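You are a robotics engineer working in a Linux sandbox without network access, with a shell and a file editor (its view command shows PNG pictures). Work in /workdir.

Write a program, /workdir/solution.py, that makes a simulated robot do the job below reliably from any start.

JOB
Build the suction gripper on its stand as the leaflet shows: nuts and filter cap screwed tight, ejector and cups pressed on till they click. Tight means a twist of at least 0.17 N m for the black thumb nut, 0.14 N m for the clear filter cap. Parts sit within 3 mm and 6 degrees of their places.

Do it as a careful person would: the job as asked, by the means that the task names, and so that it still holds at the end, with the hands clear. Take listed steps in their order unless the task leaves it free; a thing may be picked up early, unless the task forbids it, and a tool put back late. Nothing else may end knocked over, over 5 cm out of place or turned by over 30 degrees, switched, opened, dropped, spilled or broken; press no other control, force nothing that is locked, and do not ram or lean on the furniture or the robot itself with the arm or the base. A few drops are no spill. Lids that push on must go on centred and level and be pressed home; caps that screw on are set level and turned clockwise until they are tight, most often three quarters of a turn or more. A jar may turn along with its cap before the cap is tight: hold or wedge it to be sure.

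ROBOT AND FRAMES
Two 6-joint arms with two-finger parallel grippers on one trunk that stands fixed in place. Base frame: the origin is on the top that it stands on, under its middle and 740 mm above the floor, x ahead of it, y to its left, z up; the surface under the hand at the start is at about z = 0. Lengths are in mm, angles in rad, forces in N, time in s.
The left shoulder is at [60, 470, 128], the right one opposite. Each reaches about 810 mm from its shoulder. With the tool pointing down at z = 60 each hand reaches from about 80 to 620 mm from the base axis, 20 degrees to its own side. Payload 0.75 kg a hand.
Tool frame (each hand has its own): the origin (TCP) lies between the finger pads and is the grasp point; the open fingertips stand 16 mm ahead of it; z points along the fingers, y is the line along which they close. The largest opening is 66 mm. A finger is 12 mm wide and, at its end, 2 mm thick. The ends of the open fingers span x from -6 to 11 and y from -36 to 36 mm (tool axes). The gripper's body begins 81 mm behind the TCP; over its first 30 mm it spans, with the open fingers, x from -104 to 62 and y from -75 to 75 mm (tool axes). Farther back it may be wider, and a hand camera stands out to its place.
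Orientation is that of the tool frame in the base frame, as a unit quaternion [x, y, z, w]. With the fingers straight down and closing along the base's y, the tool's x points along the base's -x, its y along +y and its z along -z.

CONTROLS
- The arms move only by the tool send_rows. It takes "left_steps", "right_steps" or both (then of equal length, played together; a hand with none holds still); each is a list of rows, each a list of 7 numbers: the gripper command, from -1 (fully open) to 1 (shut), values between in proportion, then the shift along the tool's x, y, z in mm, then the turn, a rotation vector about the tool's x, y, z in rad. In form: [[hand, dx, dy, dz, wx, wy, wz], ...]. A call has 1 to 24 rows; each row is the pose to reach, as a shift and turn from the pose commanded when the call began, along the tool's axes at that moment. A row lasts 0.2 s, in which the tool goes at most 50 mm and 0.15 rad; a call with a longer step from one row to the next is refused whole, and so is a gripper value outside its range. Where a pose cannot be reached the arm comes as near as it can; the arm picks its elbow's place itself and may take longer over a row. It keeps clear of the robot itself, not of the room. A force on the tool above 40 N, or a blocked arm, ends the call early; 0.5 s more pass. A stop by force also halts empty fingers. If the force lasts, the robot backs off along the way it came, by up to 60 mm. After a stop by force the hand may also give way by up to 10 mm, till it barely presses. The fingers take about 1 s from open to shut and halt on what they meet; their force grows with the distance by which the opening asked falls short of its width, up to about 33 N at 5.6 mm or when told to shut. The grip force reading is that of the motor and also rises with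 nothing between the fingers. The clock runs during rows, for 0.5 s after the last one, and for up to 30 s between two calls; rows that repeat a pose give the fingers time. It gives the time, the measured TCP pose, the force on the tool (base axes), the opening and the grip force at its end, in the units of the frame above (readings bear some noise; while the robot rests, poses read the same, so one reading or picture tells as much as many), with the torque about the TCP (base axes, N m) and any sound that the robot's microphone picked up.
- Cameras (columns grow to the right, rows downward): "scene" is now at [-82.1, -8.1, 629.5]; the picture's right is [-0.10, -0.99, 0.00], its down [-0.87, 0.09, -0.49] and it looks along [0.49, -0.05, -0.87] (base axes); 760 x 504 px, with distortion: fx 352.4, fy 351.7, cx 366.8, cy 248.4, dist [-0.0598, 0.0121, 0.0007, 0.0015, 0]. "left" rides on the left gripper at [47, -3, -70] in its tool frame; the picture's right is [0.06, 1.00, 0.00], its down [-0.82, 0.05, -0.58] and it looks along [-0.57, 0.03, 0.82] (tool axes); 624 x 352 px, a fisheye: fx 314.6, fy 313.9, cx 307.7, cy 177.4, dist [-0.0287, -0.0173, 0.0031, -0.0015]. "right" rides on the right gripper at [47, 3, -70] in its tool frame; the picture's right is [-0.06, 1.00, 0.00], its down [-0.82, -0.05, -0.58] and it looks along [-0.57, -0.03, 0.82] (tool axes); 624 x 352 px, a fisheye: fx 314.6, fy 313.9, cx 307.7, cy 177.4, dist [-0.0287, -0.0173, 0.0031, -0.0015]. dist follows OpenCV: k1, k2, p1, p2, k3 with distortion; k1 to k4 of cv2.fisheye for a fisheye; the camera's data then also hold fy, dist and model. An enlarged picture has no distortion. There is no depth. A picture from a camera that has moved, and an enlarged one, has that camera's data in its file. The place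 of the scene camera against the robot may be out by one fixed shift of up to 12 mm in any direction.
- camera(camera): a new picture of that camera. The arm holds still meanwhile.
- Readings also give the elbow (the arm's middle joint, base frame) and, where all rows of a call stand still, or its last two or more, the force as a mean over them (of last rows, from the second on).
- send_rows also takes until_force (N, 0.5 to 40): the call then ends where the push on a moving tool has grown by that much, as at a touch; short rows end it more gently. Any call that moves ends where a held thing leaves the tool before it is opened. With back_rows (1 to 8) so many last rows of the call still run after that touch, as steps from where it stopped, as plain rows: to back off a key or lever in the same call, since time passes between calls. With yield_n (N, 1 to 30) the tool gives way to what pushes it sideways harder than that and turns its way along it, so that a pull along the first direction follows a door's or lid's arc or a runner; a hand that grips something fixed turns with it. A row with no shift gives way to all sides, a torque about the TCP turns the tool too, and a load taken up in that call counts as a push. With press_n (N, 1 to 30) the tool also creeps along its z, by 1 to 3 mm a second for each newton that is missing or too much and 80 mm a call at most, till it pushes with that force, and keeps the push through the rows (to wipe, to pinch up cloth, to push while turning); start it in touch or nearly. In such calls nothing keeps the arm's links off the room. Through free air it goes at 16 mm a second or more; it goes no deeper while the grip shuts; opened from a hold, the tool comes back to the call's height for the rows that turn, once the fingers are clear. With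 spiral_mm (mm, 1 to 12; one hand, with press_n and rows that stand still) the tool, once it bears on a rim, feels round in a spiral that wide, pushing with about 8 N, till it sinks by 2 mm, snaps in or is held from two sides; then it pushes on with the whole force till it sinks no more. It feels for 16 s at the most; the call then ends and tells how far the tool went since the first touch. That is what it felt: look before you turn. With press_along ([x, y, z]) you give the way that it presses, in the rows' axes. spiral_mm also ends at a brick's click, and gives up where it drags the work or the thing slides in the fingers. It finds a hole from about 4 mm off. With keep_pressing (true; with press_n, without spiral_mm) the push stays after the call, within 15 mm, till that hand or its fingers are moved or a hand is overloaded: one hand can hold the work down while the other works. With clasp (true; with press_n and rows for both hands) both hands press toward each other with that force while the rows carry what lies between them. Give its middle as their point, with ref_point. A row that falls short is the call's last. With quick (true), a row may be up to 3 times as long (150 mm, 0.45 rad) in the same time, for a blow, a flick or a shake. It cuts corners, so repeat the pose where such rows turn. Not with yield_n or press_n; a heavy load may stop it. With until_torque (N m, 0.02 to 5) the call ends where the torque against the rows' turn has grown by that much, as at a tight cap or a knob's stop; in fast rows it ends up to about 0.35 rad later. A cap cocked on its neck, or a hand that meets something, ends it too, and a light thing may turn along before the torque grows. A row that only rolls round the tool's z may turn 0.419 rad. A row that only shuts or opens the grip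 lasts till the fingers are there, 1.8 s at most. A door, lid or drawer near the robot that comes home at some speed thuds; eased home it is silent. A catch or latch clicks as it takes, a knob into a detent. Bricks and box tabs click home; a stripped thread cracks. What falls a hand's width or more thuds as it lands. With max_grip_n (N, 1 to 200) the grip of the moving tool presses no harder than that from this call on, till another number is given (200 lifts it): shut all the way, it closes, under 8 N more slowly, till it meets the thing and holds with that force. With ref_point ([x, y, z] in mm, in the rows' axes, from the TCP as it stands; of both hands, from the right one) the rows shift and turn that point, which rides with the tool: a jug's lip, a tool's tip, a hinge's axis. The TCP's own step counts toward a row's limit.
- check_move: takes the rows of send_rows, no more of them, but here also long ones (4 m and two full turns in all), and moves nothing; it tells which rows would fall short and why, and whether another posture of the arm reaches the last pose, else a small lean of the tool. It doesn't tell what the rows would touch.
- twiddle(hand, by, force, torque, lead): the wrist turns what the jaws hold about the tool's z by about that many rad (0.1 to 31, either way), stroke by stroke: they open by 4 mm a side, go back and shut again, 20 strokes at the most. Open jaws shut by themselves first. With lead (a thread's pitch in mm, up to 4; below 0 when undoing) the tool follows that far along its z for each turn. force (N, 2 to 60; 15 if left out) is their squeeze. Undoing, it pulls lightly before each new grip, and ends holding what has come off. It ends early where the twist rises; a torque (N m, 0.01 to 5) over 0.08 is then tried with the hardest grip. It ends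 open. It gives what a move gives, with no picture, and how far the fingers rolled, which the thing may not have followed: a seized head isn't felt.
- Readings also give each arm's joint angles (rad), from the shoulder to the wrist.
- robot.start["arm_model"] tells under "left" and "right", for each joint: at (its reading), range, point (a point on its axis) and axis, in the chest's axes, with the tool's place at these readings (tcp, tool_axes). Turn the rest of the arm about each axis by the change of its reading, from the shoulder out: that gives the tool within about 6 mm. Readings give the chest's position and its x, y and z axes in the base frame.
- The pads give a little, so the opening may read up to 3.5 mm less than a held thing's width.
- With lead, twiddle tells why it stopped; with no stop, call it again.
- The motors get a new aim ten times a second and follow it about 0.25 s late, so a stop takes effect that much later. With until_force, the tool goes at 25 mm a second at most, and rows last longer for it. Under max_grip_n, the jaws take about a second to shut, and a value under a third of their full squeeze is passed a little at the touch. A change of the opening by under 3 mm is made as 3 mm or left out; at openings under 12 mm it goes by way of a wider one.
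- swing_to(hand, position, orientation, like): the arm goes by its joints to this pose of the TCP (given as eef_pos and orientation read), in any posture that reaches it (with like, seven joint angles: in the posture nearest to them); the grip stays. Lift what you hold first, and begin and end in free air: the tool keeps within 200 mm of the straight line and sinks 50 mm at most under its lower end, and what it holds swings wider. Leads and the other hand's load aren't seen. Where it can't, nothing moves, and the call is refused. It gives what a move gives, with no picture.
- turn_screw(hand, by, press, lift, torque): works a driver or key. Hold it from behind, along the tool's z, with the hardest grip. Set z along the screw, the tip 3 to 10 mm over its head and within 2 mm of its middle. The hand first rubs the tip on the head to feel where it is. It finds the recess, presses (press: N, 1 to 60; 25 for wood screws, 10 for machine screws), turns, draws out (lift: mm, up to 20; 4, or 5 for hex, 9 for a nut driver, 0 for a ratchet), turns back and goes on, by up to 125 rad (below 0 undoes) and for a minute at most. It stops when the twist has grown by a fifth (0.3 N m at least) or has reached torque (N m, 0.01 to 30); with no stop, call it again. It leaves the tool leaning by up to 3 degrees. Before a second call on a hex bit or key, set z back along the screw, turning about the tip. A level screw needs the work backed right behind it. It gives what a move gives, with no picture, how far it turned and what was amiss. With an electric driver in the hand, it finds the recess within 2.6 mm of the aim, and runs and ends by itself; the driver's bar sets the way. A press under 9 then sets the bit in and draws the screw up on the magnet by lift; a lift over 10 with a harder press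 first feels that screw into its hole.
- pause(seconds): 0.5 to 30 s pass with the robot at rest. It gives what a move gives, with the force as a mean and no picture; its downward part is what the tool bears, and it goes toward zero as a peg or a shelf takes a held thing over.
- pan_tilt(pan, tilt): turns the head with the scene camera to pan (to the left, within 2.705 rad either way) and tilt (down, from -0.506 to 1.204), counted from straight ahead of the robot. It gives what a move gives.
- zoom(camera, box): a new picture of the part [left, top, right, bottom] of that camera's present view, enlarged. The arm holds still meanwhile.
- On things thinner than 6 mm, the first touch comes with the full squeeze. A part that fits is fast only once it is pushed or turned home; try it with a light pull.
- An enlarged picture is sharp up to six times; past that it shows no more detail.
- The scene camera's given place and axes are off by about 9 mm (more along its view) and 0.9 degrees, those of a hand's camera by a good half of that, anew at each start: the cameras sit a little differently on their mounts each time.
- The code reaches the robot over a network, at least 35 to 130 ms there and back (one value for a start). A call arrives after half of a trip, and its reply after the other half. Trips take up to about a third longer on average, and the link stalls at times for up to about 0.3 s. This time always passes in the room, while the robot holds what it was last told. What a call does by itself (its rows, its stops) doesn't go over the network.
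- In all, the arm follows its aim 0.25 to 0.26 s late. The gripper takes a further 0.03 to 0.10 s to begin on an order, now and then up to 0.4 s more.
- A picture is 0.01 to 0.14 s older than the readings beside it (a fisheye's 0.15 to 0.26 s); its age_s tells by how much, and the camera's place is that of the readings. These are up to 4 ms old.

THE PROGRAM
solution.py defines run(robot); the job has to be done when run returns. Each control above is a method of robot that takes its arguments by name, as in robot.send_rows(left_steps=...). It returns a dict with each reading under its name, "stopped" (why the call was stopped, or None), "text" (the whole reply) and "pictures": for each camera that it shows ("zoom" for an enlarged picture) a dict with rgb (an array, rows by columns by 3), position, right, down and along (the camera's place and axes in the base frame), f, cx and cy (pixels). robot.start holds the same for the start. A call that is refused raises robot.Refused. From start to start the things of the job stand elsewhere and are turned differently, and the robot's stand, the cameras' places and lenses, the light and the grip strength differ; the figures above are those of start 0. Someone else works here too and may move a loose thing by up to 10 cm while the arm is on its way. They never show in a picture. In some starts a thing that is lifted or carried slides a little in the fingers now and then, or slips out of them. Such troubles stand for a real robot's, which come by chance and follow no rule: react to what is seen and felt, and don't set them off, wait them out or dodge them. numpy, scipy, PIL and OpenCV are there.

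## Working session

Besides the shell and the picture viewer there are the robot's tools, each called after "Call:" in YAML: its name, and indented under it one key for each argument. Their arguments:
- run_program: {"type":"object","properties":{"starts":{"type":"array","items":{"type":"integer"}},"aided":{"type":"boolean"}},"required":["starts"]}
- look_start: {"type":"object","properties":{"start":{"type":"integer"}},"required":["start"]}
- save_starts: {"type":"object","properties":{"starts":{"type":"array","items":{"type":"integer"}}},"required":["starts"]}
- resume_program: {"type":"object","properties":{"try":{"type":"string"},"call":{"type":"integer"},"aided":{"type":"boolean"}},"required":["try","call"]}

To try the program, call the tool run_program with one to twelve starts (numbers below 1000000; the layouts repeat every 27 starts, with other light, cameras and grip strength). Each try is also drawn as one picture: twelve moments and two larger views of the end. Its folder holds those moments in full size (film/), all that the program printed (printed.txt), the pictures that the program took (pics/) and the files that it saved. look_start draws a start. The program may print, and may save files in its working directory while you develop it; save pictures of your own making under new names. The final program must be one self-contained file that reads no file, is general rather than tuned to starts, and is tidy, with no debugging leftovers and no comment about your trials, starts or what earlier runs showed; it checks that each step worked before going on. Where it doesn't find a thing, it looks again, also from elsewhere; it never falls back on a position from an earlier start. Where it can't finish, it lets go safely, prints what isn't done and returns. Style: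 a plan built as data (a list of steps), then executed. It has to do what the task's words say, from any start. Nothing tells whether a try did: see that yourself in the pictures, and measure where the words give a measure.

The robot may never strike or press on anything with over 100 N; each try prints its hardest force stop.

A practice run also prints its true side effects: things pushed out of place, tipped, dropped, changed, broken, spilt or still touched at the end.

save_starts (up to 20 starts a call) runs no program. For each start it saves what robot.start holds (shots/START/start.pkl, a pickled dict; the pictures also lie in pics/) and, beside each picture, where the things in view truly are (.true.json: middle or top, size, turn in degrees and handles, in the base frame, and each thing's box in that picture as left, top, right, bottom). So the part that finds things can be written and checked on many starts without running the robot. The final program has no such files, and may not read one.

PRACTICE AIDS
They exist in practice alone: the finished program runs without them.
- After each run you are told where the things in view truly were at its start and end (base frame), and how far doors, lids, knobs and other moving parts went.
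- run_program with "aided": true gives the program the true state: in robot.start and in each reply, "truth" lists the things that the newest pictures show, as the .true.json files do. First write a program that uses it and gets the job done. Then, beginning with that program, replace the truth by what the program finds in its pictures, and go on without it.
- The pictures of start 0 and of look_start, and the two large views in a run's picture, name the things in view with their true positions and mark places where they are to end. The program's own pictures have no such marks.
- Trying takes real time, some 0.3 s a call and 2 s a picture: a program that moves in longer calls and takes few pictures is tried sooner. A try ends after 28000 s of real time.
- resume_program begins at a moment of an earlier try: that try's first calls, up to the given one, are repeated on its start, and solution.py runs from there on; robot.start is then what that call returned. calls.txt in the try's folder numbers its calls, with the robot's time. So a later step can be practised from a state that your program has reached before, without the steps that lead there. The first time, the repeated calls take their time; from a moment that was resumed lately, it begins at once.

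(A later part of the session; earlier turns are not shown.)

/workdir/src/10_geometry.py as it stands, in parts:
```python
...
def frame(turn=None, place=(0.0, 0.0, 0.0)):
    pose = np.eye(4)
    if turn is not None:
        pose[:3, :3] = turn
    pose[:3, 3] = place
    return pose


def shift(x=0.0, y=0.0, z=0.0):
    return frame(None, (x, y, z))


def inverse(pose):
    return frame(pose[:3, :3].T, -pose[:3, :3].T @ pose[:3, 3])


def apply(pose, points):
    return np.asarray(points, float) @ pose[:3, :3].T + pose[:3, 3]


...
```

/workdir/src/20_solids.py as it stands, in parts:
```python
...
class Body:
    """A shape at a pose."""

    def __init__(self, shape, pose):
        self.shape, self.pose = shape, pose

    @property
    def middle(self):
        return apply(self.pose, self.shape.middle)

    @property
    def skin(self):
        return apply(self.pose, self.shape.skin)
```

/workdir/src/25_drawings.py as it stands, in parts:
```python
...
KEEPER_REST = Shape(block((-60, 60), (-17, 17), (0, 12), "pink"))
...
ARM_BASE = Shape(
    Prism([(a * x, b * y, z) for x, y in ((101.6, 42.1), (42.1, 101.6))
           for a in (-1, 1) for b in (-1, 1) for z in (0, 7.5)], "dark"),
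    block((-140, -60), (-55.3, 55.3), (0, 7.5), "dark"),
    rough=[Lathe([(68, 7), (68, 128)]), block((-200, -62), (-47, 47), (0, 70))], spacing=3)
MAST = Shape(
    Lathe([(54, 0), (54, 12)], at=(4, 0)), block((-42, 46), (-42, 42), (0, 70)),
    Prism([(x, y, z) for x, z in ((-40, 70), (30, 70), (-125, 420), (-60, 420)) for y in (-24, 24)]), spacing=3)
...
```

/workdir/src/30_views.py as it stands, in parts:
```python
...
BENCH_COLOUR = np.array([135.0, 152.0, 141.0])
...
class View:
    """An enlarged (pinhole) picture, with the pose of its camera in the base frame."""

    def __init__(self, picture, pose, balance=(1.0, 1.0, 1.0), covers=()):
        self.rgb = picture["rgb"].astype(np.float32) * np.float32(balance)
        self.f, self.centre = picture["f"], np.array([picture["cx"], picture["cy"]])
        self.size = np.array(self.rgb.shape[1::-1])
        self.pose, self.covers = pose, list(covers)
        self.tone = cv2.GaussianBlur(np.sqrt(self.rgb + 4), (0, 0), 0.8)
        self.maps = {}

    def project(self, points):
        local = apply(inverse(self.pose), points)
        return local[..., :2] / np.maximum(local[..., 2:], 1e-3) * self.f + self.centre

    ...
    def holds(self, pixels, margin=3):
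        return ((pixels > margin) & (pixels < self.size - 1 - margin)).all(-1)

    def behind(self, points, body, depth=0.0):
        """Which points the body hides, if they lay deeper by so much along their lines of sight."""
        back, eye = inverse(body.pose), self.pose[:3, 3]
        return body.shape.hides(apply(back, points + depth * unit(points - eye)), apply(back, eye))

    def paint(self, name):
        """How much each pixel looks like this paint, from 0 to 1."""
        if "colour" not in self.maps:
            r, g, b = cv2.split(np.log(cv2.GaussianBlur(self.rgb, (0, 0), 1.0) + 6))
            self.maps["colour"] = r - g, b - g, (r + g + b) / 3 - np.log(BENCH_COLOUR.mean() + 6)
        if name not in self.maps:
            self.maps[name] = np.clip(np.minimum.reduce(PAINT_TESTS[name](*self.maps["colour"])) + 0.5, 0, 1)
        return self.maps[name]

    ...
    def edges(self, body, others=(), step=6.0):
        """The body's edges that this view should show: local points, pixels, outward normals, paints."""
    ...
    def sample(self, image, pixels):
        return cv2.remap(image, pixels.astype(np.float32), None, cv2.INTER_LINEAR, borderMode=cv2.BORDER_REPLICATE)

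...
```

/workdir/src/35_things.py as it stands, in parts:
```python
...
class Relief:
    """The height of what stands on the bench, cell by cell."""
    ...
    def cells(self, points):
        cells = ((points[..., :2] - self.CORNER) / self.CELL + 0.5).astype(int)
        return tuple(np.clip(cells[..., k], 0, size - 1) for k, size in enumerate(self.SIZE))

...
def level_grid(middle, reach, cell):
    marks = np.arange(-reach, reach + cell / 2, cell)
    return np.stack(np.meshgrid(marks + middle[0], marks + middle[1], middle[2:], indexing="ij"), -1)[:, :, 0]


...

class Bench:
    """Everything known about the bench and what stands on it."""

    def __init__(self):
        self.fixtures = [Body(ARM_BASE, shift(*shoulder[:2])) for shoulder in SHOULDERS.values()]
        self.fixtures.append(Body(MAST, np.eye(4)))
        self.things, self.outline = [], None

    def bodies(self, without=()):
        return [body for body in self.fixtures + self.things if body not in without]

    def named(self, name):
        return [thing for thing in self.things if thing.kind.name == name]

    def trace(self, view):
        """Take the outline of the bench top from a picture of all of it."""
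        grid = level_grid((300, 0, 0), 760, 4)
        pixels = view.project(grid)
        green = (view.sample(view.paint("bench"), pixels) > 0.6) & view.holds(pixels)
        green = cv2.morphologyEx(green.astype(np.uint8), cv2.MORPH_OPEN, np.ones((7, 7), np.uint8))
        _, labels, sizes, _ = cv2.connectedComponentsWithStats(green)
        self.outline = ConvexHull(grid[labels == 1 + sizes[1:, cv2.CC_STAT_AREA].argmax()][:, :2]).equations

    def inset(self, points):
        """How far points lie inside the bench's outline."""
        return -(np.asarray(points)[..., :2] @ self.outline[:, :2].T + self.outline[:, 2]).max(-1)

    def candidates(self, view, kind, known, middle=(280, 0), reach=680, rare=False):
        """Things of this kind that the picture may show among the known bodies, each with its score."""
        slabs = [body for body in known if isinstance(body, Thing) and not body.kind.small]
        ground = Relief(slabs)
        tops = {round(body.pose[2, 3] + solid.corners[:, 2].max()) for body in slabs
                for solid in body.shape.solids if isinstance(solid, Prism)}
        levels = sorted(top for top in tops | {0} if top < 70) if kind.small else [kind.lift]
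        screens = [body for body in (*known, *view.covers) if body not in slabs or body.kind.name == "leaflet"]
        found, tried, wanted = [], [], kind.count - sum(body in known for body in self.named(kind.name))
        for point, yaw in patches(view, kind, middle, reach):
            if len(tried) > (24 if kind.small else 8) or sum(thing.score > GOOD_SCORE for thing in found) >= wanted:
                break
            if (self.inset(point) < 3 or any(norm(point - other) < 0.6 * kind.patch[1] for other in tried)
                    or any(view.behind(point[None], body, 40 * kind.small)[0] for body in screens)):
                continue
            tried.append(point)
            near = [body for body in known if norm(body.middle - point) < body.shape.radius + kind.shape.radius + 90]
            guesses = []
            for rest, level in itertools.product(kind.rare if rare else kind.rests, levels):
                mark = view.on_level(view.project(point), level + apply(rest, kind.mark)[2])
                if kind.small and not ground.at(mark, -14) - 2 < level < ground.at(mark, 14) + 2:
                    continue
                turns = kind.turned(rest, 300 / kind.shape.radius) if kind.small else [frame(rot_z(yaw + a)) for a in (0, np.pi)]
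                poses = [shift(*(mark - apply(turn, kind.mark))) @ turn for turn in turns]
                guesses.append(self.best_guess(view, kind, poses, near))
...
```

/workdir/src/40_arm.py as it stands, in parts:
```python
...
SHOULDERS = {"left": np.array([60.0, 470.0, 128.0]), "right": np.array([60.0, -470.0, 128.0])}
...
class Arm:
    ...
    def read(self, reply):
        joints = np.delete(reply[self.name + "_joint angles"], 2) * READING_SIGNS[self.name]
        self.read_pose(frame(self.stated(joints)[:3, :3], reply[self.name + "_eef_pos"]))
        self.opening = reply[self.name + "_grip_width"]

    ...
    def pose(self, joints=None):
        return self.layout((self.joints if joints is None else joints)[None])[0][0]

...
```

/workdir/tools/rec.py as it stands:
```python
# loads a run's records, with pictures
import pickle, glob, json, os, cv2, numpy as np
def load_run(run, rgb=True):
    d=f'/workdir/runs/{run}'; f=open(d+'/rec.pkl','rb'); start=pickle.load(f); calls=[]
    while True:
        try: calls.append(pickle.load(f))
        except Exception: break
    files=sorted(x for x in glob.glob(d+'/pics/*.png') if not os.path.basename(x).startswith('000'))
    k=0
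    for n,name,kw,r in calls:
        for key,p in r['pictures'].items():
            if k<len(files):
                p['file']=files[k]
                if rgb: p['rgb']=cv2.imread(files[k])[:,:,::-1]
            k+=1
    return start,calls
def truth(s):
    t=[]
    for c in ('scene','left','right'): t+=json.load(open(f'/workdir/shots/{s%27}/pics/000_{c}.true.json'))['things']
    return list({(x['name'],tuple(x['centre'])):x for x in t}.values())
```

View /tmp/a.png

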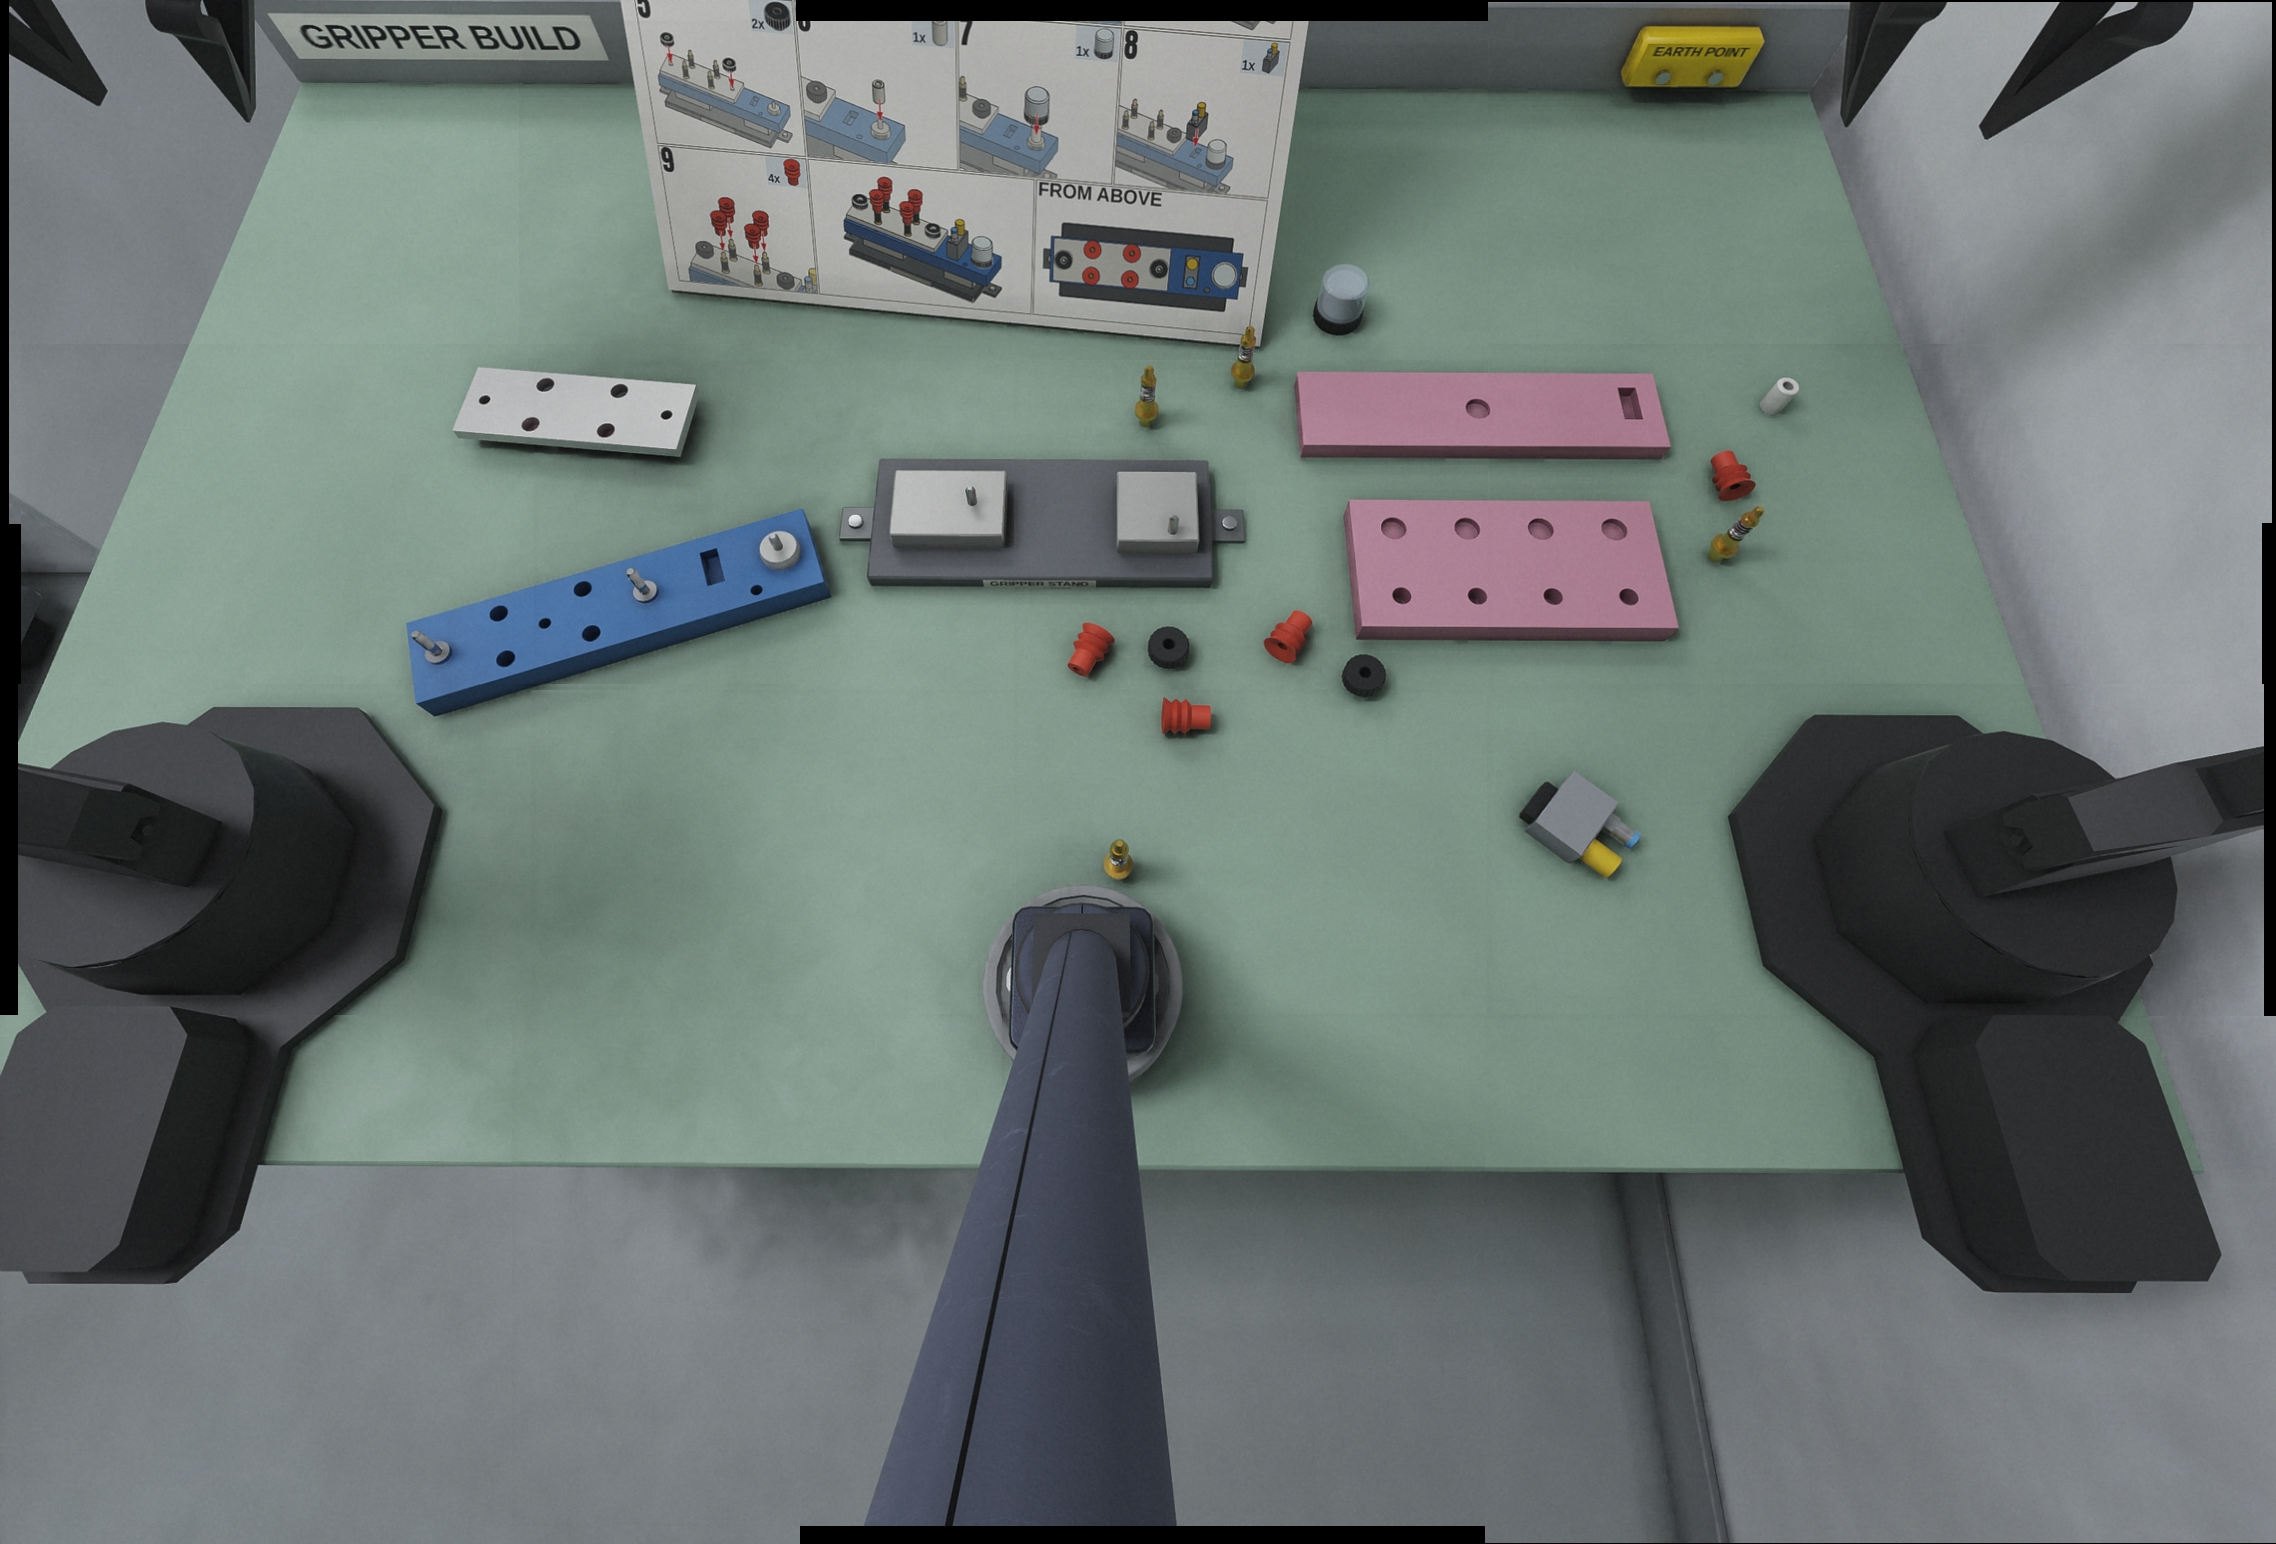

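```bash
cd /workdir; grep -l check_move exp/*.py; grep -n -i -A3 "check" runs/00*/printed.txt | head -30; python3 - <<'E'
exec(open('/workdir/tools/rec.py').read())
st,C=load_run('013_start0',False)
print([k for k in st]); print(st['pictures']['scene'].keys()); print(C[0][3]['text'])
for s in (0,1,2,3,4,5,6,8,9,11,12,13):
    st,C=load_run(f'013_start{s}',False); print(s,st['left_eef_pos'],st['right_eef_pos'],st['pictures']['scene']['rgb'].shape,round(st['pictures']['scene']['f']),st['pictures']['left']['rgb'].shape,round(st['pictures']['left']['f']))
print([ (c[1],c[2]) for c in C[4:9]]); print(C[4][3]['pictures'].keys(), C[5][3]['pictures'].keys())
E
```

```text
exp/e3.py
['stopped', 'text', 'time', 'left_eef_pos', 'left_orientation', 'left_wrist_force', 'left_torque', 'left_grip_width', 'left_grip_force', 'left_joint angles', 'left_elbow', 'right_eef_pos', 'right_orientation', 'right_wrist_force', 'right_torque', 'right_grip_width', 'right_grip_force', 'right_joint angles', 'right_elbow', 'chest position', 'chest axes', 'head pan, tilt', 'pictures', 'arm_model']
dict_keys(['position', 'right', 'down', 'along', 'f', 'cx', 'cy', 'fy', 'dist', 'model', 'age_s', 'rgb'])
time: 1.6
left_eef_pos: [381.3, 431.5, 249.4]
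left_orientation: [-0.001, 1.0, 0.001, -0.002]
left_wrist_force: [2.3, 0.0, 1.6]
left_torque: [0.01, 0.02, -0.01]
left_grip_width: 66.0
left_grip_force: 0.1
left_joint angles: [0.12, -0.115, 0.0, 1.632, -0.002, 1.628, 0.12]
left_elbow: [84.1, 467.0, 433.0]
right_eef_pos: [281.7, -214.7, 319.3]
right_orientation: [-0.002, 1.0, -0.007, -0.006]
right_wrist_force: [0.8, 0.7, -0.6]
right_torque: [-0.01, -0.03, -0.07]
right_grip_width: 66.0
right_grip_force: 0.0
right_joint angles: [0.855, -0.012, 0.0, 1.278, 0.002, 1.895, 0.852]
right_elbow: [97.0, -428.1, 429.1]
left joints allow a turn about the tool's z of: [3.142, -2.793]
chest position: [0.0, 0.1, 128.0]
chest axes: [[1.0, 0.0, 0.0], [0.0, 1.0, 0.0], [0.0, 0.0, 1.0]]
head pan, tilt: [-0.103, 1.056]
0 [394.2, 468.3, 201.8] [281.8, -214.9, 319.3] (504, 760, 3) 352 (352, 624, 3) 315
1 [349.7, 40.9, 222.2] [402.2, -295.7, 224.5] (504, 760, 3) 323 (352, 624, 3) 315
2 [342.3, 84.2, 222.4] [326.8, -260.4, 265.3] (504, 760, 3) 428 (352, 624, 3) 315
3 [287.6, 7.6, 221.9] [341.7, -356.5, 306.9] (504, 760, 3) 338 (352, 624, 3) 315
4 [394.5, 471.3, 202.0] [287.4, -305.4, 339.0] (504, 760, 3) 365 (352, 624, 3) 315
5 [396.7, 467.9, 302.5] [329.7, -348.2, 310.5] (504, 760, 3) 364 (352, 624, 3) 315
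6 [287.4, 12.4, 221.8] [283.5, -308.2, 316.2] (504, 760, 3) 372 (352, 624, 3) 315
8 [287.1, 23.9, 222.4] [405.1, -302.3, 224.3] (504, 760, 3) 376 (352, 624, 3) 315
9 [321.4, 146.4, 223.7] [354.0, -219.9, 224.8] (504, 760, 3) 332 (352, 624, 3) 315
11 [313.4, 164.4, 248.3] [340.5, -86.9, 222.6] (504, 760, 3) 317 (352, 624, 3) 315
12 [347.5, 60.5, 222.1] [433.0, -333.8, 224.2] (504, 760, 3) 341 (352, 624, 3) 315
13 [394.7, 470.1, 202.2] [279.6, -312.2, 314.8] (504, 760, 3) 370 (352, 624, 3) 315
[('pan_tilt', {'pan': 0, 'tilt': 1.15}), ('camera', {'camera': 'scene'}), ('zoom', {'camera': 'scene', 'box': [0, 0, 760, 504]}), ('zoom', {'camera': 'scene', 'box': [40, 40, 270, 193]}), ('zoom', {'camera': 'scene', 'box': [190, 40, 420, 193]})]
dict_keys([]) dict_keys(['scene'])
```

```bash
cd /workdir; python3 - <<'E'
import re
p='src/30_views.py'; s=open(p).read()
s=s.replace('''    """An enlarged (pinhole) picture, with the pose of its camera in the base frame."""

    def __init__(self, picture, pose, balance=(1.0, 1.0, 1.0), covers=()):''','''    """An enlarged (pinhole) picture, with the pose of its camera in the base frame and what rides with it."""

    def __init__(self, picture, pose, balance=(1.0, 1.0, 1.0)):''')
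s=s.replace('''        self.pose, self.covers = pose, list(covers)
''','''        self.pose, self.riders = pose, []
''')
s=s.replace('''    def project(self, points):
        local = apply(inverse(self.pose), points)''','''    @property
    def covers(self):
        return [Body(rider.shape, self.pose @ rider.pose) for rider in self.riders]

    def white_balance(self):
        """The gains that give the bench top its usual colour."""
        r, g, b = colours = np.log(self.rgb[::3, ::3].reshape(-1, 3).T + 6)
        green = (g - 0.6 * r - 0.4 * b > 0.04) & (b - r < 0.35) & (g > 4.2)
        return BENCH_COLOUR / (np.exp(np.median(colours[:, green], 1)) - 6) if green.mean() > 0.05 else np.ones(3)

    def project(self, points):
        local = apply(inverse(self.pose), points)''')
s=s.replace('''    def paint(self, name):
        """How much''','''    def share_seen(self, body, others):
        """How much of the body lies in the picture, with nothing known in front of it."""
        points = apply(body.pose, body.shape.dots)
        seen = self.holds(self.project(points))
        for other in (*others, *self.covers):
            if other is not body and seen.any():
                seen &= ~self.behind(points, other, -2.0)
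        return seen.mean()

    def paint(self, name):
        """How much''')
open(p,'w').write(s)

p='src/10_geometry.py'; s=open(p).read()
s=s.replace('''def inverse(pose):''','''def raised(poses, height):
    return shift(z=height) @ poses


def inverse(pose):''')
open(p,'w').write(s)
E
python3 - <<'E'
exec(open('/workdir/tools/lib.py').read()); exec(open('/workdir/tools/rec.py').read())
for s in (0,1,2,3,4,5,6,8,9,11,12,13):
    p=pickle.load(open(f'/tmp/mos{s}.pkl','rb')); pose,T,o=pickle.load(open(f'/tmp/sv{s}.pkl','rb'))
    v=View(p,pose); col=np.median(v.sample(v.rgb,v.project(level_grid((200,0,0),300,10))).reshape(-1,3),0)
    b=v.white_balance(); view=View(p,pose,b)
    grid = level_grid((300, 0, 0), 760, 4)
    pixels = view.project(grid)
    green = (view.sample(view.paint("bench"), pixels) > 0.6) & view.holds(pixels)
    green = cv2.morphologyEx(green.astype(np.uint8), cv2.MORPH_OPEN, np.ones((7, 7), np.uint8))
    _, labels, sizes, _ = cv2.connectedComponentsWithStats(green)
    P=grid[labels == 1 + sizes[1:, cv2.CC_STAT_AREA].argmax()][:, :2]
    r=cv2.minAreaRect(P.astype(np.float32))
    print(s,BENCH_COLOUR/col,b,cv2.boxPoints(r).round().ravel(),round(r[2],1),P.min(0),P.max(0), [t[1][:2,3].round() for t in T if t[0]=='leaflet'])
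E
```

```text
0 [1.1  1.07 1.06] [1.12 1.06 1.08] [ -84.  628.  -84. -564.  700. -564.  700.  628.] 0.0 [ -84. -564.] [700. 628.] [array([461.,  94.])]
1 [1.   1.01 1.05] [1.03 1.01 1.08] [ -84. -564.  704. -564.  704.  304.  -84.  304.] 90.0 [ -84. -564.] [704. 304.] [array([418., 151.])]
2 [0.82 0.88 0.95] [0.82 0.87 0.95] [ -92.  628.  -92. -564.  668. -564.  668.  628.] -0.0 [ -92. -564.] [668. 628.] [array([415., 167.])]
3 [1.15 1.11 1.14] [1.18 1.13 1.18] [-132. -616.  652. -616.  652.  576. -132.  576.] 90.0 [-132. -616.] [652. 576.] [array([424.,  99.])]
4 [1.16 1.07 1.03] [1.19 1.08 1.05] [-184. -568.  600. -568.  600.  628. -184.  628.] 90.0 [-184. -568.] [600. 628.] [array([376., 147.])]
5 [1.   1.   0.99] [1.02 1.01 1.01] [ -84. -616.  704. -616.  704.  576.  -84.  576.] 90.0 [ -84. -616.] [704. 576.] [array([480.,  59.])]
6 [1.12 1.11 1.17] [1.14 1.11 1.19] [ -84. -564.  704. -564.  704.  628.  -84.  628.] 90.0 [ -84. -564.] [704. 628.] [array([444., 183.])]
8 [0.97 0.94 0.93] [0.99 0.94 0.95] [ -84. -564.  704. -564.  704.  624.  -84.  624.] 90.0 [ -84. -564.] [704. 624.] [array([463.,  78.])]
9 [0.97 0.98 1.02] [0.97 0.97 1.03] [-139. -563.  648. -566.  653.  627. -134.  630.] 89.8 [-136. -564.] [652. 628.] [array([426.,  83.])]
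11 [0.97 0.98 1.03] [0.99 0.98 1.05] [ -84. -564.  704. -564.  704.  624.  -84.  624.] 90.0 [ -84. -564.] [704. 624.] [array([488., 119.])]
12 [1.18 1.19 1.29] [1.19 1.2  1.32] [ -84.  632.  -84. -564.  704. -564.  704.  632.] 0.0 [ -84. -564.] [704. 632.] [array([454.,  97.])]
13 [1.34 1.28 1.31] [1.38 1.3  1.36] [ -84. -564.  700. -564.  700.  628.  -84.  628.] 90.0 [ -84. -564.] [700. 628.] [array([432., 192.])]
```

```bash
cd /workdir; python3 - <<'E'
p='src/35_things.py'; s=open(p).read()
old=s[s.index('class Bench:'):s.index('    def candidates(self')]
new='''class Bench:
    """Everything known about the bench and what stands on it."""

    def __init__(self):
        self.fixtures = [Body(ARM_BASE, shift(*shoulder[:2])) for shoulder in SHOULDERS.values()]
        self.fixtures.append(Body(MAST, np.eye(4)))
        self.things, self.low, self.high = [], None, None

    def bodies(self, without=()):
        rests = [Body(KEEPER_REST, raised(keeper.pose, -KEEPER_REST.high[2])) for keeper in self.named("keeper")]
        self.rest = next((rest for rest in rests if abs(rest.pose[2, 3]) < 3), self.rest)
        return [body for body in self.fixtures + self.things if body not in without]

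    def named(self, name):
        return [thing for thing in self.things if thing.kind.name == name]

    def loose(self, name):
        return [thing for thing in self.named(name) if not thing.fitted]

    def landmarks(self):
        return [thing for thing in self.things if not thing.kind.small and thing.kind.name != "leaflet"]

    def relief(self, without=()):
        """The relief of all that is known, with a wall to the right of the bench and a board behind it."""
        relief = Relief(self.bodies(without))
        far, right = relief.cells(np.array([self.high[0], self.low[1]]))
        relief.widened[0][far:], relief.widened[0][:, :right] = BACKBOARD, 2000
        return relief

    def trace(self, view):
        """Take the edges of the bench top from a picture of all of it."""
        grid = level_grid((300, 0, 0), 760, 4)
        pixels = view.project(grid)
        green = (view.sample(view.paint("bench"), pixels) > 0.6) & view.holds(pixels)
        green = cv2.morphologyEx(green.astype(np.uint8), cv2.MORPH_OPEN, np.ones((7, 7), np.uint8))
        _, labels, sizes, _ = cv2.connectedComponentsWithStats(cv2.dilate(green, np.ones((25, 25), np.uint8)))
        top = grid[(green > 0) & (labels == 1 + sizes[1:, cv2.CC_STAT_AREA].argmax())][:, :2]
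        self.low, self.high = top.min(0), top.max(0)

    def inset(self, points):
        """How far points lie inside the bench's edges."""
        return np.minimum(points[..., :2] - self.low, self.high - points[..., :2]).min(-1)

'''
s=s.replace(old,new)
open(p,'w').write(s)
E
```

```text
(no output)
```

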